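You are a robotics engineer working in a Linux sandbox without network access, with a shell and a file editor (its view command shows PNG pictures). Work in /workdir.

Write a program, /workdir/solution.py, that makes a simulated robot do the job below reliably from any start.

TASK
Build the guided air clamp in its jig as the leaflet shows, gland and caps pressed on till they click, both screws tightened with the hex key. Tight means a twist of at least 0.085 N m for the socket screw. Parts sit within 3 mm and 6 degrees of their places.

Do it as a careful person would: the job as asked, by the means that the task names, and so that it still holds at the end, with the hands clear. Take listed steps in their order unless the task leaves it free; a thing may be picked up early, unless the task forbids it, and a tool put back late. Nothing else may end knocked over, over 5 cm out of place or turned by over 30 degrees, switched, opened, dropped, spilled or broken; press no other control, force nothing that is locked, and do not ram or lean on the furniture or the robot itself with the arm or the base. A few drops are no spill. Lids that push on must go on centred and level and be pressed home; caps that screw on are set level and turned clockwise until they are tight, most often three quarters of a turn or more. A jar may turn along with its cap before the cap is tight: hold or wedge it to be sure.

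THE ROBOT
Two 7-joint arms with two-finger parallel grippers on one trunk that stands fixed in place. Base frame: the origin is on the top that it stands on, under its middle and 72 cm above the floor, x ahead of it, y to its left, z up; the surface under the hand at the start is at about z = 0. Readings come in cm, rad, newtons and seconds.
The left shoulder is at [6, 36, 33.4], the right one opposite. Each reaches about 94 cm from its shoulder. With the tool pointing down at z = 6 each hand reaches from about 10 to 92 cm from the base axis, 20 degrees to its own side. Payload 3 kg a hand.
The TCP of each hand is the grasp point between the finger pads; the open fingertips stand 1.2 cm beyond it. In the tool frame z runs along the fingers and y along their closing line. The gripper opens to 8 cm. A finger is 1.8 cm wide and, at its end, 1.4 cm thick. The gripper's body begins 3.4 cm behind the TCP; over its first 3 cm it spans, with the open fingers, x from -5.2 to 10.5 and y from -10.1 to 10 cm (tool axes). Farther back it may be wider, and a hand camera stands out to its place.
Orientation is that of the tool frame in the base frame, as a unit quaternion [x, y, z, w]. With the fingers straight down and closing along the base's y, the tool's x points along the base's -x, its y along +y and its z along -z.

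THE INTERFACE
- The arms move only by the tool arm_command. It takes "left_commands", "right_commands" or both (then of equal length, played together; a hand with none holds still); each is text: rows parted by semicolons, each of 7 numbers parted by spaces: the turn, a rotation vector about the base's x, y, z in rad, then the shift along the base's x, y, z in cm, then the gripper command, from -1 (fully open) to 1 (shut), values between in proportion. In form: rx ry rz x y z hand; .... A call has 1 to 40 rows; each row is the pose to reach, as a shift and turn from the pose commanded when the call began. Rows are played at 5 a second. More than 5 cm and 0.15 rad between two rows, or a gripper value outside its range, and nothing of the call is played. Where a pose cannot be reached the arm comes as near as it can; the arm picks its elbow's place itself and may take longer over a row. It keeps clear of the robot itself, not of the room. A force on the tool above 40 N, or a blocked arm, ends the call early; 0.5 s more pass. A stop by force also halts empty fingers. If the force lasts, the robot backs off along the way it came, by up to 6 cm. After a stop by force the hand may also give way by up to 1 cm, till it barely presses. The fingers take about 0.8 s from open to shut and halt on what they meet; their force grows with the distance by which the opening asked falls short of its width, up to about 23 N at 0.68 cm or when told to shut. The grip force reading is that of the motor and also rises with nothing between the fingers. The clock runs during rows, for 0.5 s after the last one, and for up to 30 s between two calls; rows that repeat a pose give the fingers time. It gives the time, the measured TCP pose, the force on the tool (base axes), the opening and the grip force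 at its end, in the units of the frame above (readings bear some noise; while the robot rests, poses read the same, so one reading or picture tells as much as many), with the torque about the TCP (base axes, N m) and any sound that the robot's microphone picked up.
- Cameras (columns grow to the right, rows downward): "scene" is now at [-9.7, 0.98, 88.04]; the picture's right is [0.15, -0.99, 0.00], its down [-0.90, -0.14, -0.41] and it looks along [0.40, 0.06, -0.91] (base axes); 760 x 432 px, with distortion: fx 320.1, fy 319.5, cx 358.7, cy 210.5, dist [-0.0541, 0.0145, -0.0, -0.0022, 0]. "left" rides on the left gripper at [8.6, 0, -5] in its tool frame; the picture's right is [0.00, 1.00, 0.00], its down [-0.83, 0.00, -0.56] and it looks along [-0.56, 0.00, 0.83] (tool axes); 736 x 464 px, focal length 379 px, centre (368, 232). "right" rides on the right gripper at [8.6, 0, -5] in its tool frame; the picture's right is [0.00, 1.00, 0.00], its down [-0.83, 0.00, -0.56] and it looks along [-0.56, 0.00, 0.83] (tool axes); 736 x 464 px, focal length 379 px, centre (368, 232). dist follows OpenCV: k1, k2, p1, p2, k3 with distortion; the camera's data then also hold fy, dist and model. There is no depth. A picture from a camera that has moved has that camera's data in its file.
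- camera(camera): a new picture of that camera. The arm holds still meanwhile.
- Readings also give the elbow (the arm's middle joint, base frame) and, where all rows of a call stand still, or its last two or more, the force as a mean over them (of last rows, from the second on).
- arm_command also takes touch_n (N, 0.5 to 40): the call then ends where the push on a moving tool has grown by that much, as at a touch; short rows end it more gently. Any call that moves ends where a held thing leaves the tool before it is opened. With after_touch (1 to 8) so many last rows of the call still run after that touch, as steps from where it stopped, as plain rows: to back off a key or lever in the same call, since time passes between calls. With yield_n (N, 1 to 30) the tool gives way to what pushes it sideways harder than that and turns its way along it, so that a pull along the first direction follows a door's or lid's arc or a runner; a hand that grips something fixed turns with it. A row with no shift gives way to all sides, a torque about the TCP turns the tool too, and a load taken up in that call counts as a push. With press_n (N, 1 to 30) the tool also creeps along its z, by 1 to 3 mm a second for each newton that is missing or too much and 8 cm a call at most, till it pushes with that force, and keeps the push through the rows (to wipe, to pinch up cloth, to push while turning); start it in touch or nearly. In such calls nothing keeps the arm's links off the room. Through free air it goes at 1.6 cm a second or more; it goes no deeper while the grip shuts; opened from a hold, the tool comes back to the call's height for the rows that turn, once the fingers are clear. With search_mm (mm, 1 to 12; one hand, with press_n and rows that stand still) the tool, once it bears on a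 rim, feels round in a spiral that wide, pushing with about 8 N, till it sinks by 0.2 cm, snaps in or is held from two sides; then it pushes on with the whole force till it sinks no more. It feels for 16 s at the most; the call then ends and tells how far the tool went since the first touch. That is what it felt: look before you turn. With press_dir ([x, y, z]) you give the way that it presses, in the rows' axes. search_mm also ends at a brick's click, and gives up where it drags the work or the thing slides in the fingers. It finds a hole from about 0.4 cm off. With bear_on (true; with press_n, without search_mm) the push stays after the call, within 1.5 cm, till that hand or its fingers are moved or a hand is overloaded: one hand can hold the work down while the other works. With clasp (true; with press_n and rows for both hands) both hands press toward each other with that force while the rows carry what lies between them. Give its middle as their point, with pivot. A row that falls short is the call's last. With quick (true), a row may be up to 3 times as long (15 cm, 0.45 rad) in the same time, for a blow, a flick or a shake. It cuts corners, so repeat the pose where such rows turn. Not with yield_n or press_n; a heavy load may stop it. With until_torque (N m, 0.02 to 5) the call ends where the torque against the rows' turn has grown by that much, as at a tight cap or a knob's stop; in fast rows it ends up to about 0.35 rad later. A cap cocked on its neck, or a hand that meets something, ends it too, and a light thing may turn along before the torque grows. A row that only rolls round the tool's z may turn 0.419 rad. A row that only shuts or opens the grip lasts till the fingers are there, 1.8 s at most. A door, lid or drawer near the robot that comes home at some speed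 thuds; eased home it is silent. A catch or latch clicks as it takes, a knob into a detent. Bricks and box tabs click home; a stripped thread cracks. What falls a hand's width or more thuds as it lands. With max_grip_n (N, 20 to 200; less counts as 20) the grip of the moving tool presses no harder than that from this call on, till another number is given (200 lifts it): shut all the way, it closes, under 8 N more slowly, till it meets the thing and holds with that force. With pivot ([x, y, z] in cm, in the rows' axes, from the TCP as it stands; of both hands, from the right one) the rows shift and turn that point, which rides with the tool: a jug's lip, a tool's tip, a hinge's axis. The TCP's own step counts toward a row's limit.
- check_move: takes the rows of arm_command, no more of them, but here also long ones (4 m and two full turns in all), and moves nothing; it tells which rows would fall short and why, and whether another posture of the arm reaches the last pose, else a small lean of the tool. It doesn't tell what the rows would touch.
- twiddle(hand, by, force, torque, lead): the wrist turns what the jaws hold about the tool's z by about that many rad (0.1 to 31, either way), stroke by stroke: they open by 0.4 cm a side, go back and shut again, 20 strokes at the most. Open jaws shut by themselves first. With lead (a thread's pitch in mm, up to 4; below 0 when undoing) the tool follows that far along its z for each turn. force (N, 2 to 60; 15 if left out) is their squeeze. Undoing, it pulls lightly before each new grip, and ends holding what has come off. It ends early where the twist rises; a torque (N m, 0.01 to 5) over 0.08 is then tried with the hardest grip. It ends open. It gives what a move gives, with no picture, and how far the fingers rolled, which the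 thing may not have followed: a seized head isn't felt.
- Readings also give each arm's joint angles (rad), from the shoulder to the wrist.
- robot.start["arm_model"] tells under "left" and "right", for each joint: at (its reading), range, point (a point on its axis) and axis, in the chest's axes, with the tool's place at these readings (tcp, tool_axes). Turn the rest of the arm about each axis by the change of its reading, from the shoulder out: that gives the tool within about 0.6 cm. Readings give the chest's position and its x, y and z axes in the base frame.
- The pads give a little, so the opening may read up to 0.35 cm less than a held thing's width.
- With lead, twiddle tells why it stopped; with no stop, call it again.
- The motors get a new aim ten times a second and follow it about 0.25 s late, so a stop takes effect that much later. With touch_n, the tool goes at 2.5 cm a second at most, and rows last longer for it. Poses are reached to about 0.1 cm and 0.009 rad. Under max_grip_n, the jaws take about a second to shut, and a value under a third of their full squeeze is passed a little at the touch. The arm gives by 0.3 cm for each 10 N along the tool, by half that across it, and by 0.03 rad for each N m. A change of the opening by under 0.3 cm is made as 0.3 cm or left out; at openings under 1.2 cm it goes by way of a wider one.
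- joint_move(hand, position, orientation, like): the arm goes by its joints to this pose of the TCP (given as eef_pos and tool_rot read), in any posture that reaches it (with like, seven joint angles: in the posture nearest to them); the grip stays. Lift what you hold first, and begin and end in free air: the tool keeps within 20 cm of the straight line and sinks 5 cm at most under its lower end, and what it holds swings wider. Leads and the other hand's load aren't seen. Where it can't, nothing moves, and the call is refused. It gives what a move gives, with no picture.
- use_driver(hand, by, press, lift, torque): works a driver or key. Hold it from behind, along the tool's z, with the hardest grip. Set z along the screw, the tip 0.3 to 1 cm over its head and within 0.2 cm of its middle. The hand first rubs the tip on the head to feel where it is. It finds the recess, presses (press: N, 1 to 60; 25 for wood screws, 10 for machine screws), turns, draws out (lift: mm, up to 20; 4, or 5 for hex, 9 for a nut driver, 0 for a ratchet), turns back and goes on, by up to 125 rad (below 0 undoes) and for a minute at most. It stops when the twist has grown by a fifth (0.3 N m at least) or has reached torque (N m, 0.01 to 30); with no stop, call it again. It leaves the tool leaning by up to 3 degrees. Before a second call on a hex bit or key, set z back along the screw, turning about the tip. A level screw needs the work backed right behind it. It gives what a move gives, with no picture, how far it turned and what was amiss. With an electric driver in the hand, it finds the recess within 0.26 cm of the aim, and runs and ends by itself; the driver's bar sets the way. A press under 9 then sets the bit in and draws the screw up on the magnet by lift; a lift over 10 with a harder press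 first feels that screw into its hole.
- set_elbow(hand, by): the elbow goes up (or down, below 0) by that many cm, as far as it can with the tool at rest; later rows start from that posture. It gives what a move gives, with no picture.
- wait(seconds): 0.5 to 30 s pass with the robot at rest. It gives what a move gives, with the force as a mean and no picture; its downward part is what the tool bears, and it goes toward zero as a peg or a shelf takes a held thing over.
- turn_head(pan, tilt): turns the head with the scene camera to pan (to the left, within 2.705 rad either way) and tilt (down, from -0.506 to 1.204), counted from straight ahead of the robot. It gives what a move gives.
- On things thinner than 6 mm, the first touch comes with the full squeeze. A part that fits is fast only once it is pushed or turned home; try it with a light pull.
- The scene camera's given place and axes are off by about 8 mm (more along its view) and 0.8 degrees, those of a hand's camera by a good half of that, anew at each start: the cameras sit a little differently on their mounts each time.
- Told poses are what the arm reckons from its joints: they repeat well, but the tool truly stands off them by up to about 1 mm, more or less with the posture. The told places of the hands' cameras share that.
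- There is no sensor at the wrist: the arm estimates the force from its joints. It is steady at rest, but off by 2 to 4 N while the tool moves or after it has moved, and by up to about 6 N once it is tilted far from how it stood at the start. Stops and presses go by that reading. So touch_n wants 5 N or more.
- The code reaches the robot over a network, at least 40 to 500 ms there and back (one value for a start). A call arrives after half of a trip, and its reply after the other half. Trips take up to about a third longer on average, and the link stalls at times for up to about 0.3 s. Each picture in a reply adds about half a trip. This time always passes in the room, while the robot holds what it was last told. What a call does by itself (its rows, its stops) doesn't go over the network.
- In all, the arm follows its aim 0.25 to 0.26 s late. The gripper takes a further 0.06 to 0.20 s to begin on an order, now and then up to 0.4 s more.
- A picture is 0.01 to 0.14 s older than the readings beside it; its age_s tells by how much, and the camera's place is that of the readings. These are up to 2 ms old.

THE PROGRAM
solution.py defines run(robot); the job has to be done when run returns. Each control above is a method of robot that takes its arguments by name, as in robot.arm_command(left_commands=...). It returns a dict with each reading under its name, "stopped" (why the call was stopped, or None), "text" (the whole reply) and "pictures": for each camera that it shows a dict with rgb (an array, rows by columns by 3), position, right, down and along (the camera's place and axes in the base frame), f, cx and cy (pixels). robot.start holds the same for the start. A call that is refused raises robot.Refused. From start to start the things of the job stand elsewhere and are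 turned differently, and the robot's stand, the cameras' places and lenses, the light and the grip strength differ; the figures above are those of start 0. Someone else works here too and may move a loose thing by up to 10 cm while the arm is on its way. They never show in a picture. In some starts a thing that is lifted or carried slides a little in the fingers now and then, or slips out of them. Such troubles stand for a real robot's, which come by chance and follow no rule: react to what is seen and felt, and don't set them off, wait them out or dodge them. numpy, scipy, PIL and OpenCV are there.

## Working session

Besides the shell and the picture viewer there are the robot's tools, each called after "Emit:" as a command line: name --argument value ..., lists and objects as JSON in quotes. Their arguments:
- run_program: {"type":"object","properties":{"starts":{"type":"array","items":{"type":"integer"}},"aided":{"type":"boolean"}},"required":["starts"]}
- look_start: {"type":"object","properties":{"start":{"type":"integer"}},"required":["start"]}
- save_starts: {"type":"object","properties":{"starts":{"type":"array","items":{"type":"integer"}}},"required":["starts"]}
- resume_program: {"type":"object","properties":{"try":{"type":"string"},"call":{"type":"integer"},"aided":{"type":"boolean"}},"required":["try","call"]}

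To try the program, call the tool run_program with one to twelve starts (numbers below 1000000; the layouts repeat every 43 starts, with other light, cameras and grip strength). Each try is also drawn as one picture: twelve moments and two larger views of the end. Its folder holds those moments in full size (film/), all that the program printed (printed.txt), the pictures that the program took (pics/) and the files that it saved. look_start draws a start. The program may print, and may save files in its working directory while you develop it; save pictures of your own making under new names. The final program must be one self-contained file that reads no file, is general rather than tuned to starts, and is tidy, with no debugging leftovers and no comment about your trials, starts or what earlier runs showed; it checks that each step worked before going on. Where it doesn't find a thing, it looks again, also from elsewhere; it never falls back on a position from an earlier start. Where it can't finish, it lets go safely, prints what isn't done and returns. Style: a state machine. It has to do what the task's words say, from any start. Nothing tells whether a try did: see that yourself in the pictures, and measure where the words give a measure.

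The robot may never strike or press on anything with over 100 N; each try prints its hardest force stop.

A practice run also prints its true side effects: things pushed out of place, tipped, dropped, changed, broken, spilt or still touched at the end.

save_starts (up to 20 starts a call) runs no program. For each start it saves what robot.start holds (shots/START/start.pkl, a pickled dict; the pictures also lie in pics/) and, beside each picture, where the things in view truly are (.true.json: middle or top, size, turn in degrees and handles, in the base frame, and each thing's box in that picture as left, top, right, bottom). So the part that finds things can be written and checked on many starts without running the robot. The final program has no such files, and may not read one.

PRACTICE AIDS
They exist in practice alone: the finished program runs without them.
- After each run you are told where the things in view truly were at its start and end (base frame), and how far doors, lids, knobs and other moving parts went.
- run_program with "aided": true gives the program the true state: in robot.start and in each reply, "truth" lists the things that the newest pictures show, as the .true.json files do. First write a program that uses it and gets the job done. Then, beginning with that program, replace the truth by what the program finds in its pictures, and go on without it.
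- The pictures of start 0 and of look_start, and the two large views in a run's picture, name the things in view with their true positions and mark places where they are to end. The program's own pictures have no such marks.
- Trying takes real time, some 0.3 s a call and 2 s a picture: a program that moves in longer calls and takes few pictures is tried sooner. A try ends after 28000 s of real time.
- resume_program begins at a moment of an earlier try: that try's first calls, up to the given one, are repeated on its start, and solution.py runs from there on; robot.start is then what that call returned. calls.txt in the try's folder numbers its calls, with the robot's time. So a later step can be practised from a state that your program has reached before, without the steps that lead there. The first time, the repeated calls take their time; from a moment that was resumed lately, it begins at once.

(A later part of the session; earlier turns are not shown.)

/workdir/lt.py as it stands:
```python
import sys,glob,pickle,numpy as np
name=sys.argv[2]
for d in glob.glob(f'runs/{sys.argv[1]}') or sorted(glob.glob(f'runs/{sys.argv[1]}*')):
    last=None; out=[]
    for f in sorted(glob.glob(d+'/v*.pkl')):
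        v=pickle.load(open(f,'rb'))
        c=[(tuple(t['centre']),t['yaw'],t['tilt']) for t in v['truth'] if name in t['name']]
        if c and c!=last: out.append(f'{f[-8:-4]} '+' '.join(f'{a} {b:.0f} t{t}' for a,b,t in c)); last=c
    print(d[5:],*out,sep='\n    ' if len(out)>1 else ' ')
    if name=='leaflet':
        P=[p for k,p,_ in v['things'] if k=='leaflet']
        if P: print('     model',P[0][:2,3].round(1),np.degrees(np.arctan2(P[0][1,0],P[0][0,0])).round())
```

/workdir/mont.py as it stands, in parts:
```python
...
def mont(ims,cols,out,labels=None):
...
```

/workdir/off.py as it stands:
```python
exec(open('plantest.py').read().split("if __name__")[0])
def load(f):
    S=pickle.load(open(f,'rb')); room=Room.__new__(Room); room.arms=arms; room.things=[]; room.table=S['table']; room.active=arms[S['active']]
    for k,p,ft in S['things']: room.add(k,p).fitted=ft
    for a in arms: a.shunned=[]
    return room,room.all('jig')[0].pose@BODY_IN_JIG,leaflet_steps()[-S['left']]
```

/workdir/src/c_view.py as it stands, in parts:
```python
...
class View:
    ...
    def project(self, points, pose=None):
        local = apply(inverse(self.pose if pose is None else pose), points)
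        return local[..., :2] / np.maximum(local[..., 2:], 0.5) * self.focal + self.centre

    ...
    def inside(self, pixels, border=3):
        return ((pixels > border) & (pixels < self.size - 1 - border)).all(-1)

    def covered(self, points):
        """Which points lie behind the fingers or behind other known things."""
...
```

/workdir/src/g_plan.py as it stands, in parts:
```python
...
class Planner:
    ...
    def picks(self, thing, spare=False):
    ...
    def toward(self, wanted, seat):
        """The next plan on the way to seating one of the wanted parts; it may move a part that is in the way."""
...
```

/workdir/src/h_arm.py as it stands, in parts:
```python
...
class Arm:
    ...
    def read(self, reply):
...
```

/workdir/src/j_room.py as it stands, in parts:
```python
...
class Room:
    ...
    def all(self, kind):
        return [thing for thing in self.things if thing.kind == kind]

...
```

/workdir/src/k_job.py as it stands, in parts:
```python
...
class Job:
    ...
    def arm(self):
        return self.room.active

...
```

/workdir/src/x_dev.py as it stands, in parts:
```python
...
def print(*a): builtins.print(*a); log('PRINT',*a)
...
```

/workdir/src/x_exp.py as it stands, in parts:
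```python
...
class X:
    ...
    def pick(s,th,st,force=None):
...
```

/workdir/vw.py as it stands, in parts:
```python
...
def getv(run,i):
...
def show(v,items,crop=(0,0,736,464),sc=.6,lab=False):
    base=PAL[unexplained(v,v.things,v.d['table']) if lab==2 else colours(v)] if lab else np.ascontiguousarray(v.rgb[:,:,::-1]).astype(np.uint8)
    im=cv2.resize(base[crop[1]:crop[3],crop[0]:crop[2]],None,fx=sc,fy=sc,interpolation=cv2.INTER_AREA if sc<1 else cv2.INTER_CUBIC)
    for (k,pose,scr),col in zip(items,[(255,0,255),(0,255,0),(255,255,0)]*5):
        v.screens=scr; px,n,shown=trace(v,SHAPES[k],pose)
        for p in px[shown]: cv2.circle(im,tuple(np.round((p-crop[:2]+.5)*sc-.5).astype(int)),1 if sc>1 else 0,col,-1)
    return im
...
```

Emit:
run_program --starts '[1,5,12,29,30,11]' --aided true

```text
start 1: the program ran to its end; ended at 1925 s after 1010 calls; force stops 0; side effects: none; picture: runs/044_start1/film.png
truly, at the start (base frame, cm): cylinder body middle [46.3, -2.7, 3.0], turned 21.0 degrees; piston middle [20.0, 19.3, 5.2], turned -90.0 degrees; bumper ring middle [21.8, 3.6, 0.5], turned 123.0 degrees; guide bush middle [31.7, -10.3, 1.3], turned 44.0 degrees; guide rod middle [44.0, 25.5, 5.6], turned -90.0 degrees; guide bush middle [22.5, 24.3, 1.3], turned 51.0 degrees; guide rod middle [44.0, 19.5, 5.6], turned -90.0 degrees; push plate middle [33.2, -22.1, 0.6], turned 154.0 degrees; seal plate middle [22.8, -20.4, 0.4], turned -8.0 degrees; port block middle [12.7, -1.8, 1.5], turned 1.0 degrees; rod gland middle [35.4, 21.0, 0.9], turned -52.0 degrees; lock cap middle [28.4, 19.9, 0.8], turned 30.0 degrees; lock cap middle [52.2, 6.9, 0.8], turned -94.0 degrees; lock cap middle [29.1, -15.5, 0.8], turned 87.0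 degrees; tee handle hex key middle [44.0, -27.0, 7.5], turned -90.0 degrees; leaflet middle [65.8, 3.4, 13.3], turned -93.0 degrees
truly, at the end (base frame, cm): cylinder body middle [33.7, 0.0, 3.8], turned -90.0 degrees; push plate middle [35.0, 0.0, 10.4], turned 90.0 degrees; port block middle [31.6, 0.0, 5.2], turned -91.0 degrees; rod gland middle [35.0, 0.0, 6.9], turned -133.0 degrees; lock cap middle [35.0, 0.0, 11.8], turned -24.0 degrees; lock cap middle [35.0, -3.0, 11.8], turned -137.0 degrees; lock cap middle [35.0, 3.0, 11.8], turned -68.0 degrees; tee handle hex key middle [44.0, -27.1, 7.5], turned -90.0 degrees; leaflet middle [65.8, 3.4, 13.3], turned -93.0 degrees
The body slipped out of the fingers.
The piston slipped out of the fingers.
The ring slipped out of the fingers.
The gland slipped out of the fingers.
The bush slipped out of the fingers.
The rod slipped out of the fingers.
The plate slipped out of the fingers.
The cap slipped out of the fingers.
The seal slipped out of the fingers.
The block slipped out of the fingers.
The screw slipped out of the fingers.
The key slipped out of the fingers.
The clamp is built, both screws are tight and the key is back in its holder.

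start 5: the program ran to its end; ended at 2306 s after 1228 calls; force stops 0; side effects: none; picture: runs/044_start5/film.png
truly, at the start (base frame, cm): cylinder body middle [51.8, 31.8, 3.0], turned -113.0 degrees; piston middle [26.6, 20.3, 5.2], turned -92.0 degrees; bumper ring middle [30.0, 33.7, 0.5], turned -153.0 degrees; guide bush middle [23.1, 7.6, 1.3], turned -37.0 degrees; guide rod middle [44.0, 25.5, 5.6], turned -90.0 degrees; guide bush middle [43.1, -0.6, 1.3], turned -19.0 degrees; guide rod middle [44.0, 19.5, 5.6], turned -90.0 degrees; push plate middle [33.4, -12.8, 0.6], turned 126.0 degrees; seal plate middle [37.5, -42.2, 0.4], turned 78.0 degrees; port block middle [51.2, -5.6, 1.5], turned 107.0 degrees; rod gland middle [33.0, 17.3, 0.9], turned -13.0 degrees; lock cap middle [20.0, -17.3, 0.8], turned -22.0 degrees; lock cap middle [31.0, -28.6, 0.8], turned 17.0 degrees; lock cap middle [28.4, -20.3, 0.8], turned -85.0 degrees; leaflet middle [66.8, -11.2, 13.3], turned -86.0 degrees; tee handle hex key middle [44.0, -27.0, 7.5], turned -90.0 degrees
truly, at the end (base frame, cm): cylinder body middle [33.7, 0.0, 3.8], turned -91.0 degrees; push plate middle [35.1, -0.1, 10.4], turned 88.0 degrees; seal plate middle [31.7, 0.0, 3.3], turned 89.0 degrees; port block middle [31.7, 0.1, 5.2], turned 88.0 degrees; rod gland middle [35.0, 0.0, 6.9], turned -69.0 degrees; lock cap middle [35.0, 0.0, 11.9], turned 2.0 degrees; lock cap middle [35.0, -3.1, 11.9], turned -54.0 degrees; tee handle hex key middle [43.9, -27.2, 7.5], turned -90.0 degrees; leaflet middle [66.8, -11.2, 13.3], turned -86.0 degrees
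The body slipped out of the fingers.
The piston slipped out of the fingers.
The ring slipped out of the fingers.
The gland slipped out of the fingers.
The bush slipped out of the fingers.
The rod slipped out of the fingers.
Not done: fit the rod, fit the plate, fit the cap, fit the cap, fit the cap, fit the seal, fit the block, fit the screw, fit the screw, tighten a screw, tighten a screw, put the key back.
The plate slipped out of the fingers.
The cap slipped out of the fingers.
Not done: fit the cap, fit the seal, fit the block, fit the screw, fit the screw, tighten a screw, tighten a screw, put the key back.
The seal slipped out of the fingers.
The block slipped out of the fingers.
The screw slipped out of the fingers.
The key slipped out of the fingers.
The clamp is built, both screws are tight and the key is back in its holder.

start 12: the program ran to its end; ended at 1775 s after 961 calls; force stops 0; side effects: cyl body was dropped, not set down; guide rod was dropped, not set down; piston was dropped, not set down; push plate was dropped, not set down; port block was dropped, not set down; picture: runs/044_start12/film.png
truly, at the start (base frame, cm): cylinder body middle [21.4, 12.4, 3.0], turned 164.0 degrees; piston middle [15.0, 22.9, 5.2], turned -109.0 degrees; bumper ring middle [22.5, 30.4, 0.5], turned 31.0 degrees; guide bush middle [28.2, 30.8, 1.3], turned 178.0 degrees; guide rod middle [44.0, 25.5, 5.6], turned -90.0 degrees; guide bush middle [33.0, -12.8, 1.3], turned 129.0 degrees; guide rod middle [44.0, 19.5, 5.6], turned -90.0 degrees; push plate middle [18.4, 2.9, 0.6], turned 11.0 degrees; seal plate middle [23.4, -38.5, 0.4], turned -70.0 degrees; port block middle [20.8, -19.2, 1.5], turned 20.0 degrees; rod gland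 middle [28.6, 21.3, 0.9], turned 147.0 degrees; lock cap middle [36.2, 20.6, 0.8], turned -68.0 degrees; lock cap middle [24.0, -29.6, 0.8], turned 33.0 degrees; lock cap middle [40.7, -1.7, 0.8], turned -130.0 degrees; tee handle hex key middle [44.0, -27.0, 7.5], turned -90.0 degrees; leaflet middle [62.9, 8.6, 13.3], turned -77.0 degrees
truly, at the end (base frame, cm): cylinder body middle [33.7, 0.0, 3.8], turned -91.0 degrees; push plate middle [34.9, 0.0, 10.4], turned 90.0 degrees; port block middle [31.7, 0.0, 5.2], turned -89.0 degrees; rod gland middle [35.0, 0.0, 6.9], turned 157.0 degrees; lock cap middle [35.0, 0.0, 11.8], turned -111.0 degrees; lock cap middle [29.5, -17.1, 0.8], turned -102.0 degrees; lock cap middle [35.0, -3.0, 11.8], turned 171.0 degrees; tee handle hex key middle [44.0, -27.2, 7.5], turned -90.0 degrees
The body slipped out of the fingers.
The piston slipped out of the fingers.
The ring slipped out of the fingers.
The gland slipped out of the fingers.
The bush slipped out of the fingers.
The rod slipped out of the fingers.
The plate slipped out of the fingers.
The cap slipped out of the fingers.
The cap slipped out of the fingers.
Not done: fit the cap, fit the seal, fit the block, fit the screw, fit the screw, tighten a screw, tighten a screw, put the key back.
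The seal slipped out of the fingers.
The block slipped out of the fingers.
The screw slipped out of the fingers.
The key slipped out of the fingers.
The clamp is built, both screws are tight and the key is back in its holder.

start 29: the program ran to its end; ended at 168 s after 81 calls; force stops 0; side effects: none; picture: runs/044_start29/film.png
truly, at the start (base frame, cm): cylinder body middle [19.6, 18.3, 3.0], turned 145.0 degrees; piston middle [36.2, 30.5, 5.2], turned -73.0 degrees; bumper ring middle [25.3, 4.4, 0.5], turned 132.0 degrees; guide bush middle [19.8, -3.6, 1.3], turned 10.0 degrees; guide rod middle [44.0, 25.5, 5.6], turned -90.0 degrees; guide bush middle [31.5, 17.9, 1.3], turned 146.0 degrees; guide rod middle [44.0, 19.5, 5.6], turned -90.0 degrees; push plate middle [20.2, -9.0, 0.6], turned 180.0 degrees; seal plate middle [14.6, -16.7, 0.4], turned -148.0 degrees; port block middle [36.9, -16.3, 1.5], turned 148.0 degrees; rod gland middle [43.6, 38.8, 0.9], turned 149.0 degrees; lock cap middle [12.6, -1.5, 0.8], turned 129.0 degrees; lock cap middle [39.4, 12.6, 0.8], turned 35.0 degrees; lock cap middle [30.2, 10.9, 0.8], turned 89.0 degrees; socket screw middle [36.7, -28.4, 1.9], turned 105.0 degrees; socket screw middle [47.1, -33.3, 1.9], turned 94.0 degrees
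truly, at the end (base frame, cm): cylinder body middle [23.2, 9.7, 3.8], turned 135.0 degrees; piston middle [36.2, 30.5, 5.2], turned -73.0 degrees; bumper ring middle [25.2, 4.2, 0.6], turned 132.0 degrees; guide bush middle [19.8, -3.6, 1.3], turned 10.0 degrees; guide rod middle [44.0, 25.5, 5.6], turned -90.0 degrees; guide bush middle [31.5, 17.9, 1.3], turned 146.0 degrees; guide rod middle [44.0, 19.5, 5.6], turned -90.0 degrees; push plate middle [20.2, -9.0, 0.6], turned 180.0 degrees; seal plate middle [14.6, -16.7, 0.4], turned -148.0 degrees; port block middle [36.9, -16.3, 1.5], turned 148.0 degrees; rod gland middle [43.6, 38.8, 0.9], turned 149.0 degrees; lock cap middle [12.6, -1.5, 0.8], turned 129.0 degrees; lock cap middle [38.3, 12.8, 0.8], turned 57.0 degrees; lock cap middle [40.3, 17.5, 0.9], turned 15.0 degrees; socket screw middle [36.7, -28.4, 1.9], turned 105.0 degrees; leaflet middle [63.8, 0.8, 13.3], turned -88.0 degrees
The body slipped out of the fingers.
Not done: fit the body, fit the piston, fit the ring, fit the gland, fit the bush, fit the bush, fit the rod, fit the rod, fit the plate, fit the cap, fit the cap, fit the cap, fit the seal, fit the block, fit the screw, fit the screw, tighten a screw, tighten a screw, put the key back.

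start 30: the program ran to its end; ended at 1701 s after 950 calls; force stops 0; side effects: piston was dropped, not set down; guide rod was dropped, not set down; push plate was dropped, not set down; cyl body was dropped, not set down; picture: runs/044_start30/film.png
truly, at the start (base frame, cm): cylinder body middle [26.8, 15.1, 3.0], turned -72.0 degrees; piston middle [28.5, 27.6, 5.2], turned -94.0 degrees; bumper ring middle [36.5, 13.4, 0.5], turned 169.0 degrees; guide bush middle [30.3, -10.2, 1.3], turned 13.0 degrees; guide rod middle [44.0, 25.5, 5.6], turned -90.0 degrees; guide bush middle [36.8, 29.0, 1.3], turned 77.0 degrees; guide rod middle [44.0, 19.5, 5.6], turned -90.0 degrees; push plate middle [19.0, 1.9, 0.6], turned -137.0 degrees; seal plate middle [15.4, -16.8, 0.4], turned 87.0 degrees; port block middle [28.7, -27.8, 1.5], turned 102.0 degrees; rod gland middle [52.0, 17.7, 0.9], turned -33.0 degrees; lock cap middle [51.1, -7.4, 0.8], turned -55.0 degrees; lock cap middle [35.4, -23.4, 0.8], turned -82.0 degrees; lock cap middle [38.6, -9.7, 0.8], turned 171.0 degrees; socket screw middle [23.3, -7.3, 1.9], turned 120.0 degrees; tee handle hex key middle [44.0, -27.0, 7.5], turned -90.0 degrees
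truly, at the end (base frame, cm): cylinder body middle [33.7, 0.0, 3.8], turned -91.0 degrees; guide bush middle [37.1, -11.2, 1.3], turned 38.0 degrees; guide bush middle [34.9, -3.0, 6.5], turned 173.0 degrees; push plate middle [35.0, 0.0, 10.4], turned -92.0 degrees; seal plate middle [39.6, -23.5, 0.4], turned 98.0 degrees; port block middle [25.5, -27.7, 1.2], turned 122.0 degrees; rod gland middle [35.0, 0.0, 6.9], turned -20.0 degrees; lock cap middle [34.9, -3.0, 11.8], turned -86.0 degrees; lock cap middle [35.0, 0.0, 11.8], turned -42.0 degrees; lock cap middle [35.1, 2.9, 11.8], turned -159.0 degrees; socket screw middle [31.7, 3.0, 4.2], turned 12.0 degrees; socket screw middle [31.7, -3.0, 4.2], turned -152.0 degrees; tee handle hex key middle [44.0, -26.9, 7.5], turned -90.0 degrees
The body slipped out of the fingers.
The piston slipped out of the fingers.
The ring slipped out of the fingers.
The gland slipped out of the fingers.
The bush slipped out of the fingers.
Not done: fit the bush, fit the rod, fit the rod, fit the plate, fit the cap, fit the cap, fit the cap, fit the seal, fit the block, fit the screw, fit the screw, tighten a screw, tighten a screw, put the key back.
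The rod slipped out of the fingers.
The plate slipped out of the fingers.
The cap slipped out of the fingers.
The seal slipped out of the fingers.
Not done: fit the seal, fit the block, fit the screw, fit the screw, tighten a screw, tighten a screw, put the key back.
The block slipped out of the fingers.
Not done: fit the block, fit the screw, fit the screw, tighten a screw, tighten a screw, put the key back.
The screw slipped out of the fingers.
The key slipped out of the fingers.
solution.py:1405: RuntimeWarning: Mean of empty slice.
  if (colours(view)[fill(view.size, outlines(view, hulls, thing.pose))] == TABLE).mean() > 0.7:
  ret = ret.dtype.type(ret / rcount)
The clamp is built, both screws are tight and the key is back in its holder.

start 11: the program ran to its end; ended at 2370 s after 1281 calls; force stops 0; side effects: cyl body was dropped, not set down; guide rod was dropped, not set down; piston was dropped, not set down; push plate was dropped, not set down; picture: runs/044_start11/film.png
truly, at the start (base frame, cm): cylinder body middle [21.1, 8.3, 3.0], turned -89.0 degrees; piston middle [37.3, 29.2, 5.2], turned -88.0 degrees; bumper ring middle [20.7, 20.3, 0.5], turned 108.0 degrees; guide bush middle [31.2, 18.6, 1.3], turned 77.0 degrees; guide rod middle [44.0, 30.5, 5.6], turned -90.0 degrees; guide bush middle [36.6, -3.4, 1.3], turned -145.0 degrees; guide rod middle [44.0, 24.5, 5.6], turned -90.0 degrees; push plate middle [16.8, -2.6, 0.6], turned -21.0 degrees; seal plate middle [31.1, -12.4, 0.4], turned -170.0 degrees; port block middle [38.6, -31.2, 1.5], turned 179.0 degrees; rod gland middle [53.2, 37.4, 0.9], turned 59.0 degrees; lock cap middle [17.1, -12.6, 0.8], turned -7.0 degrees; lock cap middle [50.3, 5.3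, 0.8], turned 66.0 degrees; lock cap middle [26.6, -20.7, 0.8], turned -20.0 degrees; socket screw middle [53.1, 18.8, 1.9], turned -61.0 degrees; socket screw middle [52.3, -3.2, 1.9], turned 166.0 degrees
truly, at the end (base frame, cm): cylinder body middle [33.7, 5.0, 3.8], turned -91.0 degrees; push plate middle [35.0, 5.0, 10.4], turned -90.0 degrees; seal plate middle [31.6, 5.1, 3.3], turned -91.0 degrees; port block middle [31.7, 5.0, 5.2], turned 89.0 degrees; lock cap middle [35.0, 5.0, 11.8], turned 24.0 degrees; lock cap middle [35.1, 8.0, 11.8], turned 113.0 degrees; lock cap middle [35.0, 2.0, 11.8], turned -5.0 degrees; tee handle hex key middle [44.0, -22.2, 7.5], turned -90.0 degrees; leaflet middle [64.9, -8.2, 13.3], turned -90.0 degrees
The body slipped out of the fingers.
The piston slipped out of the fingers.
The ring slipped out of the fingers.
The gland slipped out of the fingers.
Not done: fit the gland, fit the bush, fit the bush, fit the rod, fit the rod, fit the plate, fit the cap, fit the cap, fit the cap, fit the seal, fit the block, fit the screw, fit the screw, tighten a screw, tighten a screw, put the key back.
The bush slipped out of the fingers.
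The bush slipped out of the fingers.
The rod slipped out of the fingers.
The plate slipped out of the fingers.
The plate slipped out of the fingers.
The cap slipped out of the fingers.
Trouble: the fingers do not go round the seal.
Trouble: the fingers do not go round the seal.
The seal slipped out of the fingers.
The block slipped out of the fingers.
The screw slipped out of the fingers.
The key slipped out of the fingers.
The clamp is built, both screws are tight and the key is back in its holder.
```

```bash
cd /workdir && python summ.py 044 | grep -v "slipped out\|REFUSED\|depths\|SEAT screw None" | sed 's/array(//; s/PRINT //; s/Not done: \([a-z ]*\),.*/Not done \1/; s/  */ /g' | cut -c1-150
```

```text
== 044_start1
 c52 body: DROP body lift [46.29 -2.84 12.29]
 SEEK body [46.29 -2.85 3. ] -> ([45.96, -1.7 , 2.99]), 'tilt', 0, 'TRUE [46.0, -1.7, 3.0] tilt 0 yaw 3.0') v26
 c75 body: height 1.09
 search err [-0.07 0.04 -1.08]
 c97 piston: DROP piston way [25.13 12.68 17.99]
 SEEK piston [25.1 12.62 5.2 ] -> ([25.59, 19.27, 0.81]), 'tilt', 97, 'TRUE [25.6, 19.2, 0.9] tilt 96 yaw 37.0') v36
 c122 piston: PLAN piston right aside [20. 8.82 1.34] c0.1 tilt 25 from [25.59 19.27 0.81] grip [0.56 0.
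 c141 piston: PLAN piston right aside [20. 10. 0.] c3.3 tilt -25 from [19.77 14.04 0.82] grip [0.95 0. 6
 c184 ring: DROP ring lift [21.81 3.47 6.53]
 SEEK ring [21.84 3.46 0.47] -> ([21.8 , 3.48, 0.49]), 'tilt', 0, 'TRUE [21.8, 3.5, 0.5] tilt 0 yaw 124.0') v54
 c227 gland: DROP gland lift [35.53 21.01 13.42]
 SEEK gland [35.52 21.02 0.9 ] -> ([54.55, 3.57, 0.89]), 'tilt', 0, 'TRUE [54.6, 3.6, 0.9] tilt 0 yaw -88.0') v65
 c271 bush: DROP bush lift [ 31.68 -10.27 11.91]
 SEEK bush [ 31.68 -10.27 1.25] -> ([ 31.71, -10.33, 1.22]), 'tilt', 0, 'TRUE [31.7, -10.3, 1.3] tilt 0 yaw 53.0') v75
 c340 rod: DROP rod lift [43.93 19.49 7.05]
 c397 plate: DROP plate way [ 34.07 -11.85 18.97]
 SEEK plate [ 34.06 -11.86 0.6 ] -> ([ 34.05, -11.92, 0.6 ]), 'tilt', 0, 'TRUE [34.1, -11.9, 0.6] tilt 0 yaw 154.0') v99
 c439 cap: DROP cap lift [ 29.09 -15.43 7.25]
 SEEK cap [ 29.09 -15.43 0.75] -> ([ 36.27, -18.81, 0.88]), 'tilt', 88, 'TRUE [36.3, -18.8, 0.9] tilt 86 yaw -173.0') v109
 c460 cap: sight v111 [0. 0. 0.] [0. 0. 0.] 0.00/89
 SEEK cap [28.42 19.88 0.75] -> ([35.31, 19.98, 0.77]), 'tilt', 0, 'TRUE [35.4, 20.0, 0.8] tilt 0 yaw 23.0') v115
 c526 cap: inspect v126 [-0.04 -0.01 0.03] [ 0. 4.3 -0. ] 0.92/84 alt
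 c550 seal: DROP seal way [ 27.07 -10.01 19. ]
 SEEK seal [ 27.07 -10.02 0.33] -> ([28.06, -3.72, 2.2 ]), 'tilt', 28, 'TRUE [28.1, -3.7, 2.2] tilt 27 yaw 166.0') v145
 c615 seal: PLAN seal left aside [ 20. -12. 0.] c2.4 tilt 35 from [28.06 -3.72 2.2 ] grip [ 0.42 -0.12
 inspect v148 [-0. -0.03 -0.02] [ 0.1 -1.5 -0.1] 0.31/176
 c667 block: PLAN block left aside [ 20. -10. 0.] c1.0 tilt -30 from [12.69 -1.8 1.48] grip [-0. -0. 1.
 DROP block way [16.05 -5.46 18.57]
 SEEK block [16.05 -5.45 1.5 ] -> ([15.87, -5.46, 1.48]), 'tilt', 0, 'TRUE [15.9, -5.4, 1.5] tilt 0 yaw 2.0') v159
 c709 screw: DROP screw way [24.29 -1.59 17.98]
 SEEK screw [24.29 -1.59 1.9 ] -> ([23.39, -3.51, 0.4 ]), 'tilt', 87, 'TRUE [23.3, -3.5, 0.4] tilt 86 yaw 139.0') v169
 c732 screw: sight v171 [-0.01 0.05 -0. ] [-0. 0. -0.] 0.52/82
 c755 screw: PLAN screw left aside [20. -2. 0.] c2.5 tilt 45 from [23.39 -3.51 0.4 ] grip [1.08 0. 3.57
 sight v176 [ 0. 0.01 -0. ] [-0.2 0. -4. ] 0.48/111 alt
 sight v178 [-0.03 0.17 0. ] [ 0. 0. -0.] 0.28/96
 SEEK screw [20.02 -2.05 1.9 ] -> ([19.93, -0.74, 0.19]), 'tilt', 85, 'TRUE [19.9, -0.7, 0.4] tilt 86 yaw -14.0') v182
 c816 key: DROP key lift [ 43.9 -26.97 15.97]
 SEEK key [ 43.9 -26.98 7.03] -> ([ 43.91, -27.06, 7.41]), 'tilt', 0, '') v192
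 height 4.70
 search err [ 0.01 -0.08 -4.61]
 DONE: 
 c1001 : END 1925.1
== 044_start11
 c51 body: DROP body way [23.75 7.6 18.01]
 SEEK body [23.74 7.6 3. ] -> ([23.86, 7.55, 3.07]), 'tilt', 0, 'TRUE [23.8, 7.6, 3.0] tilt 0 yaw -89.0') v26
 c96 piston: DROP piston lift [37.31 29. 9.11]
 SEEK piston [37.32 29. 5.2 ] -> ([40.89, 35.76, 0.83]), 'tilt', 99, 'TRUE [40.8, 35.8, 0.9] tilt 96 yaw -18.0') v36
 c142 ring: DROP ring lift [20.68 20.3 15.31]
 SEEK ring [20.67 20.31 0.47] -> ([22.21, 21.79, 0.48]), 'tilt', 0, 'TRUE [22.1, 21.9, 0.5] tilt 180 yaw 160.0') v46
 SEEK gland [53.13 37.48 0.9 ] -> ([50.87, 41.78, 0.92]), 'tilt', 180, 'TRUE [50.9, 41.8, 0.9] tilt 180 yaw 5.0') v56
 c215 gland: give_up call 215 t=420
 Not done fit the gland
 c216 bush: DROP bush lift [36.62 -3.33 7.16]
 SEEK bush [36.63 -3.33 1.25] -> ([36.59, -3.38, 1.24]), 'tilt', 0, 'TRUE [36.6, -3.4, 1.3] tilt 0 yaw -145.0') v62
 SEEK bush [31.39 18.5 1.25] -> ([33.36, 18.94, 0.98]), 'tilt', 78, 'TRUE [33.3, 19.1, 0.9] tilt 79 yaw -149.0') v72
 c283 bush: PLAN bush right aside [23.06 10.61 0.73] c0.3 tilt 25 from [33.36 18.94 0.98] grip [0.56 0
 c302 bush: PLAN bush right aside [22. 10. 0.] c11.6! tilt 45 from [22.1 10.01 0.98] grip [0.96 0. 2.2
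 c340 rod: DROP rod lift [43.95 24.49 15.03]
 c403 plate: DROP plate lift [16.73 -2.63 12.77]
 SEEK plate [16.74 -2.63 0.6 ] -> ([16.74, -2.65, 0.56]), 'tilt', 0, 'TRUE [16.7, -2.6, 0.6] tilt 0 yaw -20.0') v100
 SEEK plate [16.75 -2.67 0.6 ] -> ([16.73, -2.63, 0.57]), 'tilt', 0, 'TRUE [16.7, -2.6, 0.6] tilt 0 yaw -20.0') v106
 c469 cap: DROP cap way [24.37 -5.38 18.91]
 SEEK cap [24.36 -5.4 0.75] -> ([24.34, -5.44, 0.74]), 'tilt', 0, 'TRUE [24.3, -5.4, 0.8] tilt 0 yaw -6.0') v116
 c551 seal: Trouble: the fingers do not go round the seal.
 SEEK seal [ 31.41 -12.31 0.42] -> ([ 31.29, -12.23, 0.35]), 'tilt', 0, 'TRUE [31.3, -12.2, 0.4] tilt 0 yaw -171.0') v140
 c664 seal: Trouble: the fingers do not go round the seal.
 SEEK seal [ 31.76 -12.12 0.43] -> ([ 31.66, -12.02, 0.35]), 'tilt', 0, 'TRUE [31.6, -12.0, 0.4] tilt 0 yaw -171.0') v152
 c774 seal: DROP seal way [31.97 -5.55 18.92]
 SEEK seal [31.97 -5.55 0.33] -> ([43.43, 19.66, 0.85]), 'tilt', 4, 'TRUE [43.3, 19.6, 1.0] tilt 171 yaw 175.0') v169
 c885 seal: PLAN seal left aside [34. 22. 0.] c4.8 tilt 20 from [43.43 19.66 0.85] grip [-2.83 -0. 1.7
 inspect v172 [ 0.04 -0.03 0.09] [ 0. -3.6 0.1] 0.91/88
 c909 seal: measure_work v180 [ 0.14 0.01 -0.01] [-0. -0. -0.4] 0.50/165 alt
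 c947 block: DROP block lift [ 38.53 -31.11 11.37]
 SEEK block [ 38.55 -31.11 1.5 ] -> ([ 38.52, -31.17, 1.54]), 'tilt', 0, 'TRUE [38.5, -31.1, 1.5] tilt 0 yaw 179.0') v186
 c997 screw: DROP screw lift [52.47 -3.11 9.8 ]
 SEEK screw [52.47 -3.1 1.9 ] -> ([ 53.4 , -10.22, 0.41]), 'tilt', 86, 'TRUE [53.2, -10.2, 0.4] tilt 86 yaw -99.0') v196
 c1020 screw: sight v198 [ 0.01 -0.07 -0. ] [ 0. -0. -0.] 0.54/82
 c1065 key: DROP key lift [ 44.04 -21.96 16.14]
 SEEK key [ 44.04 -21.96 7.03] -> ([ 43.96, -22.14, 7.46]), 'tilt', 2, '') v211
 height 4.57
 search err [ 0.01 -0.03 -4.59]
 SEAT key None v217
 SEAT key None v218
 SEEK key [ 43.96 -22.14 7.46] -> ([ 44.03, -22.12, 7.47]), 'tilt', 2, '') v222
 DONE: 
 c1281 : END 2369.9
== 044_start12
 c51 body: DROP body lift [21.4 12.29 14.32]
 SEEK body [21.4 12.29 3. ] -> ([19.21, 11.41, 2.96]), 'tilt', 0, 'TRUE [19.2, 11.4, 3.0] tilt 0 yaw 157.0') v26
 c97 piston: DROP piston way [20.58 16.55 18.06]
 SEEK piston [20.57 16.57 5.2 ] -> ([20.58, 16.56, 5.2 ]), 'tilt', 0, 'TRUE [20.6, 16.6, 5.2] tilt 0 yaw -109.0') v36
 c138 ring: DROP ring lift [22.6 30.38 10.37]
 SEEK ring [22.61 30.38 0.47] -> ([22.98, 30.38, 0.46]), 'tilt', 0, 'TRUE [22.9, 30.4, 0.5] tilt 0 yaw 35.0') v46
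 SEEK gland [28.58 21.27 0.9 ] -> ([28.66, 21.1 , 0.87]), 'tilt', 0, 'TRUE [28.6, 21.2, 0.9] tilt 0 yaw 157.0') v56
 c205 gland: height 3.98
 search err [-0.11 -0.09 -3.73]
 c227 bush: DROP bush lift [ 33.08 -12.78 9.15]
 SEEK bush [ 33.09 -12.78 1.25] -> ([ 33.04, -12.79, 1.23]), 'tilt', 0, 'TRUE [33.1, -12.8, 1.3] tilt 0 yaw 129.0') v66
 c297 rod: DROP rod lift [44.08 19.42 16.15]
 c358 plate: DROP plate lift [18.47 2.85 14.86]
 SEEK plate [18.48 2.86 0.6 ] -> ([18.41, 3.44, 0.57]), 'tilt', 0, 'TRUE [18.4, 3.5, 0.6] tilt 0 yaw 14.0') v90
 c399 cap: DROP cap lift [36.29 20.46 7.67]
 SEEK cap [36.29 20.47 0.75] -> ([36.12, 21.7 , 0.73]), 'tilt', 0, 'TRUE [36.1, 21.8, 0.8] tilt 0 yaw -64.0') v100
 SEEK cap [ 29.69 -22.23 0.75] -> ([ 29.5 , -17.19, 0.73]), 'tilt', 180, 'TRUE [29.5, -17.1, 0.8] tilt 180 yaw -102.0') v110
 c490 cap: give_up call 490 t=830
 Not done fit the cap
 DROP seal way [ 25.59 -27.55 18.95]
 SEEK seal [ 25.59 -27.55 0.33] -> ([ 30.12, -23.9 , 0.29]), 'tilt', 0, 'TRUE [30.2, -23.9, 0.4] tilt 0 yaw -42.0') v120
 c539 seal: measure_work v124 [ 0.06 -0. -0.08] [-0.1 -0.2 1.2] 0.52/192
 c577 block: DROP block way [ 23.93 -13.73 17.99]
 SEEK block [ 23.91 -13.65 1.5 ] -> ([ 23.88, -13.64, 1.47]), 'tilt', 0, 'TRUE [24.0, -13.6, 1.5] tilt 0 yaw 19.0') v130
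 c628 screw: sight v136 [-0.01 -0.08 -0. ] [ 0. 0. -0.] 0.54/80
 DROP screw lift [ 25.93 -10.38 14.1 ]
 SEEK screw [ 25.93 -10.39 1.9 ] -> ([ 25.97, -10.26, 1.88]), 'tilt', 0, 'TRUE [26.0, -10.2, 1.9] tilt 0 yaw -18.0') v140
 c649 screw: sight v142 [-0. -0.06 -0. ] [0. 0. 0.] 0.49/80
 c672 screw: sight v147 [ 0.02 -0.07 0. ] [-0. -0. 0.] 0.47/80
 c699 key: DROP key lift [ 43.98 -26.81 10.44]
 SEEK key [ 43.98 -26.82 7.03] -> ([18.7 , -5.02, 0.65]), 'tilt', 86, '') v155
 c724 key: measure_work v158 [0. 0. 0.] [0. 0. 0.] 0.00/0
 height 4.40
 search err [-0.5 -0.28 -5.13]
 SEAT key None v159
 SEAT key None v160
 SEEK key [ 43.94 -26.95 7.49] -> ([ 59.08, -19.43, 0.65]), 'tilt', 86, '') v164
 c759 key: measure_work v167 [0. 0. 0.] [0. 0. 0.] 0.00/0
 height 4.42
 search err [ 0.02 -0.26 -0.04]
 search err [ 0.27 0.48 -4.63]
 measure_work v168 [0. 0. 0.] [0. 0. 0.] 0.00/0
 SEAT key None v168
 height 4.54
 search err [ 0.29 0. -4.63]
 DONE: 
 c958 : END 1775.4
== 044_start29
 c52 body: DROP body way [25.14 12.29 18.13]
 SEEK body [25.16 12.34 3. ] -> ([23.2 , 9.67, 3.77]), 'tilt', 89, 'TRUE [23.2, 9.7, 3.8] tilt 87 yaw 135.0') v26
 c80 body: give_up call 80 t=164
 Not done fit the body
 END 167.9
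== 044_start30
 c51 body: DROP body lift [26.91 14.98 13.68]
 SEEK body [26.88 15.02 3. ] -> ([18.44, 14.55, 2.99]), 'tilt', 0, 'TRUE [18.4, 14.6, 3.0] tilt 0 yaw -28.0') v26
 c97 piston: DROP piston lift [28.71 27.56 14.63]
 SEEK piston [28.7 27.56 5.2 ] -> ([28.67, 27.6 , 5.21]), 'tilt', 0, 'TRUE [28.6, 27.6, 5.2] tilt 0 yaw -94.0') v36
 c137 ring: DROP ring lift [36.61 13.42 15.47]
 SEEK ring [36.6 13.42 0.47] -> ([36.52, 13.11, 0.47]), 'tilt', 0, 'TRUE [36.4, 13.1, 0.5] tilt 0 yaw 176.0') v46
 c180 gland: PLAN gland left aside [52. 36. 0.] c0.5 tilt 0 from [52.08 17.71 0.9 ] grip [-0. -0. 2.22]
 DROP gland lift [51.91 17.72 15.67]
 SEEK gland [51.91 17.71 0.9 ] -> ([52.04, 17.71, 0.88]), 'tilt', 0, 'TRUE [52.0, 17.7, 0.9] tilt 0 yaw -33.0') v56
 c207 gland: PLAN gland left aside [52. 36. 0.] c0.5 tilt 0 from [52.04 17.71 0.88] grip [ 0. -0. 2.22]
 c228 gland: height 0.96
 search err [-0.25 0.13 -0.55]
 c252 bush: DROP bush way [33.95 -4.72 17.98]
 SEEK bush [33.95 -4.73 1.25] -> ([ 37.2 , -11.2 , 1.23]), 'tilt', 180, 'TRUE [37.1, -11.2, 1.3] tilt 180 yaw 38.0') v70
 c299 bush: give_up call 299 t=520
 Not done fit the bush
 c300 rod: DROP rod lift [43.99 19.64 14.3 ]
 c356 plate: DROP plate way [25.05 1.15 18.96]
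 SEEK plate [25.05 1.15 0.6 ] -> ([23.19, 1.23, 0.56]), 'tilt', 0, 'TRUE [23.1, 1.2, 0.6] tilt 0 yaw -39.0') v90
 c402 cap: DROP cap lift [ 35.53 -23.42 12.04]
 SEEK cap [ 35.53 -23.42 0.75] -> ([ 35.49, -23.43, 0.75]), 'tilt', 0, 'TRUE [35.4, -23.4, 0.8] tilt 0 yaw -85.0') v100
 c498 seal: DROP seal way [ 21.49 -10.49 18.94]
 SEEK seal [ 21.49 -10.49 0.33] -> None v163
 c639 seal: give_up call 639 t=1078
 Not done fit the seal
 c640 block: SEEK block [ 28.72 -27.82 1.46] -> ([ 28.75, -27.85, 1.47]), 'tilt', 0, 'TRUE [28.7, -27.8, 1.5] tilt 0 yaw 102.0') v169
 c663 block: DROP block lift [ 28.83 -27.82 8.36]
 SEEK block [ 28.82 -27.83 1.5 ] -> ([ 25.6 , -27.73, 1.19]), 'tilt', 91, 'TRUE [25.5, -27.7, 1.2] tilt 90 yaw 122.0') v175
 c684 block: give_up call 684 t=1145
 Not done fit the block
 c685 screw: DROP screw lift [23.29 -7.25 8.88]
 SEEK screw [23.29 -7.26 1.9 ] -> ([21.79, -6.24, 0.39]), 'tilt', 87, 'TRUE [21.7, -6.3, 0.4] tilt 86 yaw -116.0') v181
 c751 key: DROP key way [ 37.17 -13.61 17.97]
 SEEK key [ 37.17 -13.62 7.03] -> ([ 11.25, -18.27, 0.97]), 'tilt', 88, 'TRUE [11.3, -18.3, 1.0] tilt 90 yaw -77.0') v195
 c772 key: height 4.73
 search err [-0.22 -0.04 -4.63]
 measure_work v199 [-0.1 -0.02 -0. ] [-0. -0. 0.] 0.52/25
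 DONE: 
 c948 : END 1701.2
== 044_start5
 c50 body: DROP body lift [51.88 32.01 13.31]
 SEEK body [51.88 32.01 3. ] -> ([50.94, 31.84, 2.97]), 'tilt', 0, 'TRUE [50.9, 31.7, 3.0] tilt 0 yaw -110.0') v26
 c90 piston: DROP piston lift [26.6 20.2 11.77]
 SEEK piston [26.61 20.21 5.2 ] -> ([26.56, 20.28, 5.2 ]), 'tilt', 0, 'TRUE [26.6, 20.3, 5.2] tilt 0 yaw -92.0') v36
 c135 ring: DROP ring lift [30.07 33.61 14.71]
 SEEK ring [30.08 33.61 0.47] -> ([30.11, 33.62, 0.48]), 'tilt', 0, 'TRUE [30.1, 33.6, 0.5] tilt 0 yaw -155.0') v46
 c178 gland: sight v52 [0. 0. 0.] [0. 0. 0.] 0.00/80
 SEEK gland [33.02 17.24 0.92] -> ([28.13, 15.66, 0.91]), 'tilt', 0, 'TRUE [28.1, 15.7, 0.9] tilt 0 yaw -38.0') v56
 c193 gland: DROP gland lift [28.13 15.76 11.61]
 SEEK gland [28.12 15.77 0.9 ] -> ([39.48, 26.92, 0.9 ]), 'tilt', 0, 'TRUE [39.5, 26.9, 0.9] tilt 0 yaw -24.0') v62
 c235 bush: DROP bush lift [42.98 -0.47 8.84]
 SEEK bush [42.98 -0.48 1.25] -> ([43.05, -0.43, 1.24]), 'tilt', 0, 'TRUE [43.0, -0.5, 1.3] tilt 0 yaw -24.0') v72
 c301 rod: DROP rod way [40.86 11.63 17.91]
 SEEK rod [40.86 11.66 5.2 ] -> None v111
 c407 rod: give_up call 407 t=794
 Not done fit the rod
 c408 plate: DROP plate lift [ 33.4 -12.65 13.68]
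 SEEK plate [ 33.4 -12.65 0.6 ] -> ([ 33.49, -12.72, 0.61]), 'tilt', 0, 'TRUE [33.4, -12.8, 0.6] tilt 0 yaw 125.0') v121
 c449 cap: DROP cap lift [ 19.99 -17.25 8.88]
 SEEK cap [ 20. -17.25 0.75] -> ([ 20.05, -17.21, 0.75]), 'tilt', 0, 'TRUE [20.0, -17.3, 0.8] tilt 0 yaw -18.0') v131
 c510 cap: press_with_fingertips call 527 t=1003
 SEAT cap None v143
 SEAT cap None v144
 SEEK cap [35.08 3.1 11.76] -> ([35.16, 2.59, 11.78]), 'tilt', 0, 'TRUE [35.1, 2.5, 11.7] tilt 0 yaw 93.0') v148
 c546 cap: press_with_fingertips call 566 t=1074
 SEAT cap None v152
 SEAT cap None v153
 SEEK cap [35.08 3.1 11.76] -> ([28.38, 18.71, 0.9 ]), 'tilt', 89, 'TRUE [28.3, 18.7, 0.9] tilt 86 yaw 29.0') v157
 c585 cap: press_with_fingertips call 603 t=1140
 SEAT cap None v161
 c614 cap: press_with_fingertips call 635 t=1203
 SEAT cap 0.59 v166
 c643 cap: press_with_fingertips call 660 t=1245
 SEAT cap None v170
 SEAT cap None v171
 SEEK cap [35.08 3.1 11.76] -> ([35.8 , 1.66, 11.73]), 'tilt', 0, 'TRUE [35.7, 1.5, 11.7] tilt 1 yaw 38.0') v175
 c679 cap: press_with_fingertips call 696 t=1304
 SEAT cap None v179
 c707 cap: press_with_fingertips call 724 t=1351
 SEAT cap None v184
 c735 cap: press_with_fingertips call 752 t=1398
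 SEAT cap None v189
 SEAT cap 0.58 v190
 c763 cap: sight v192 [ 0.13 -0.11 -0. ] [-0. -0. 0.] 0.51/89
 press_with_fingertips call 780 t=1444
 SEAT cap None v194
 SEAT cap None v195
 SEEK cap [35.08 3.1 11.76] -> ([35.94, 1.63, 11.72]), 'tilt', 0, 'TRUE [35.9, 1.5, 11.7] tilt 1 yaw 42.0') v199
 c801 cap: press_with_fingertips call 818 t=1505
 SEAT cap None v203
 SEAT cap None v204
 SEEK cap [35.08 3.1 11.76] -> ([35.13, 2.62, 11.75]), 'tilt', 0, 'TRUE [35.0, 2.5, 11.7] tilt 1 yaw 43.0') v208
 c837 cap: give_up call 837 t=1534
 Not done fit the cap
 c838 seal: DROP seal lift [ 37.5 -42.4 8.81]
 SEEK seal [ 37.51 -42.4 0.33] -> ([ 52.27, -56.27, 0.3 ]), 'tilt', 0, 'TRUE [52.3, -56.3, 0.4] tilt 0 yaw -30.0') v219
 c920 block: DROP block lift [51.31 -5.52 8.59]
 SEEK block [51.31 -5.53 1.5 ] -> ([51.17, -5.48, 1.5 ]), 'tilt', 0, 'TRUE [51.1, -5.6, 1.5] tilt 0 yaw 107.0') v229
 c947 block: measure_work v232 [ 0.01 -0.08 0.03] [-0.1 0.1 0.3] 0.51/627
 measure_work v233 [0.13 0.01 0.13] [-0. 0. -5.9] 0.36/202 alt
 c967 screw: DROP screw way [29.92 -2.79 17.93]
 SEEK screw [31.77 -2.9 4.76] -> ([29.81, -2.83, 3.9 ]), 'tilt', 0, 'TRUE [30.1, -2.8, 4.2] tilt 3 yaw 98.0') v242
 c1019 screw: height 1.26
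 height 1.27
 height 1.24
 height 1.28
 c1051 key: DROP key lift [ 44.06 -26.63 8.62]
 SEEK key [ 44.06 -26.64 7.03] -> ([ 44.07, -26.92, 7.37]), 'tilt', 0, 'TRUE [44.0, -27.0, 7.5] tilt 0 yaw -90.0') v257
 height 4.69
 search err [-0.34 -0.07 -4.57]
 SEAT key None v263
 DONE: 
 c1228 : END 2305.6
```

```bash
cd /workdir && python lt.py 044_start30 "seal" | tail -4; python lt.py 044_start5 "guide rod" | tail -6; cat > t3.py <<'E'
exec(open('off.py').read())
for f in sys.argv[1:]:
    room,B,step=load('runs/'+f); P=Planner(room); W=[t for t in room.all(step.kind) if not t.fitted]; t0=time.time(); out=[]
    for k in range(5):
        p=P.toward(W,B@step.seat)
        if not p: out.append('NONE picks %d'%len(P.picks(W[0],True))); break
        out.append(f"{p.arm.side} c{p.cost:.1f} tilt {np.degrees(np.arcsin(p.pick.tool[2,0])):.0f}>{np.degrees(np.arcsin(p.place.tool[2,0])):.0f} z{p.place.part[2,2]:.2f} {'seat' if p.seated else p.place.part[:2,3].round()}")
        if p.seated: break
        p.thing.pose=p.place.part
    print(f,step.kind,round(time.time()-t0),out)
E
python t3.py 044_start11/s0215.pkl 044_start12/s0490.pkl 044_start30/s0299.pkl 044_start30/s0684.pkl
```

```text
    v163 (-26.2, 76.4, 44.4) -140 t34
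    v164 (29.0, -27.8, 19.8) 103 t14
    v165 (29.1, -27.7, 3.8) 103 t14
    v166 (39.6, -23.5, 0.4) 98 t180
    v193 (35.0, -3.1, 6.8) -110 t3 (40.8, 11.6, 5.2) -90 t0
    v194 (35.0, -3.1, 6.8) -108 t5 (40.8, 11.6, 5.2) -90 t0
    v203 (35.0, -3.1, 6.8) -110 t4 (40.8, 11.6, 5.2) -90 t0
    v223 (35.0, -3.1, 6.8) -109 t3 (40.8, 11.6, 5.2) -90 t0
    v261 (35.0, -3.1, 6.8) -109 t1 (40.8, 11.6, 5.2) -90 t0
    v262 (35.1, -3.1, 6.8) -109 t1 (40.8, 11.6, 5.2) -90 t0Traceback (most recent call last):
  File "/workdir/t3.py", line 2, in <module>
    for f in sys.argv[1:]:
             ^^^
NameError: name 'sys' is not defined. Did you forget to import 'sys'?
```

```bash
cd /workdir && sed -i '1i import sys' t3.py; python t3.py 044_start11/s0215.pkl 044_start12/s0490.pkl 044_start30/s0299.pkl 044_start30/s0684.pkl; python vw.py 044_start5 85,86,87,85u,86u,87u "(0,0,736,464)" 0.68
```

```text
044_start11/s0215.pkl gland 8 ['NONE picks 230']
044_start12/s0490.pkl cap 34 ['NONE picks 826']
044_start30/s0299.pkl bush 7 ['NONE picks 0']
044_start30/s0684.pkl block 77 ['NONE picks 56']
```

View /workdir/v/a.png

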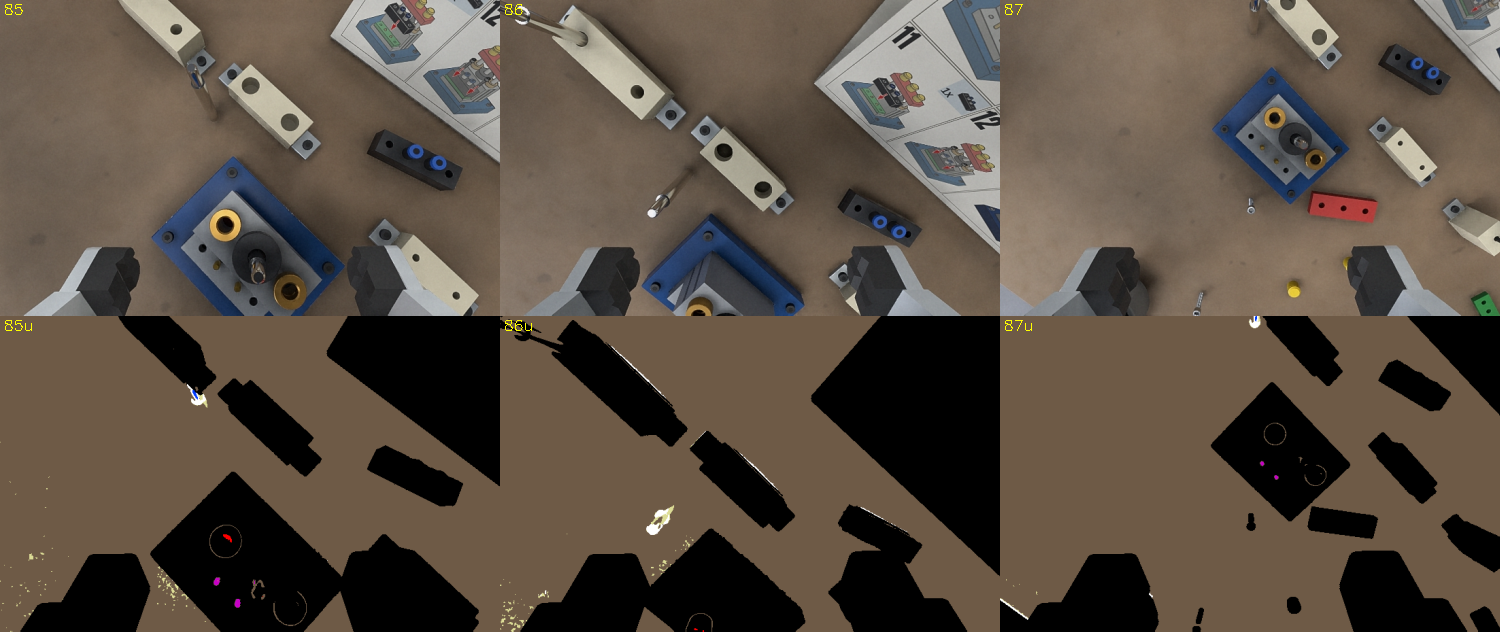

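```bash
cd /workdir && cat > t4.py <<'E'
exec(open('vw.py').read().split("if __name__")[0])
ims=[];L=[]
for i in range(1,21):
    v=getv('042_start9',i); p=v.project(np.array([45.2,20.2,2.5]))
    if v.inside(p,40) and not v.covered(np.array([[45.2,20.2,2.5]]))[0]:
        c=(int(p[0])-40,int(p[1])-40,int(p[0])+40,int(p[1])+40)
        ims+= [show(v,[],c,2.3),show(v,[],c,2.3,1)]; L+=[str(i),'']
mont(ims[:16],8,'v/a.png',L[:16])
E
python t4.py
```

```text
(no output)
```

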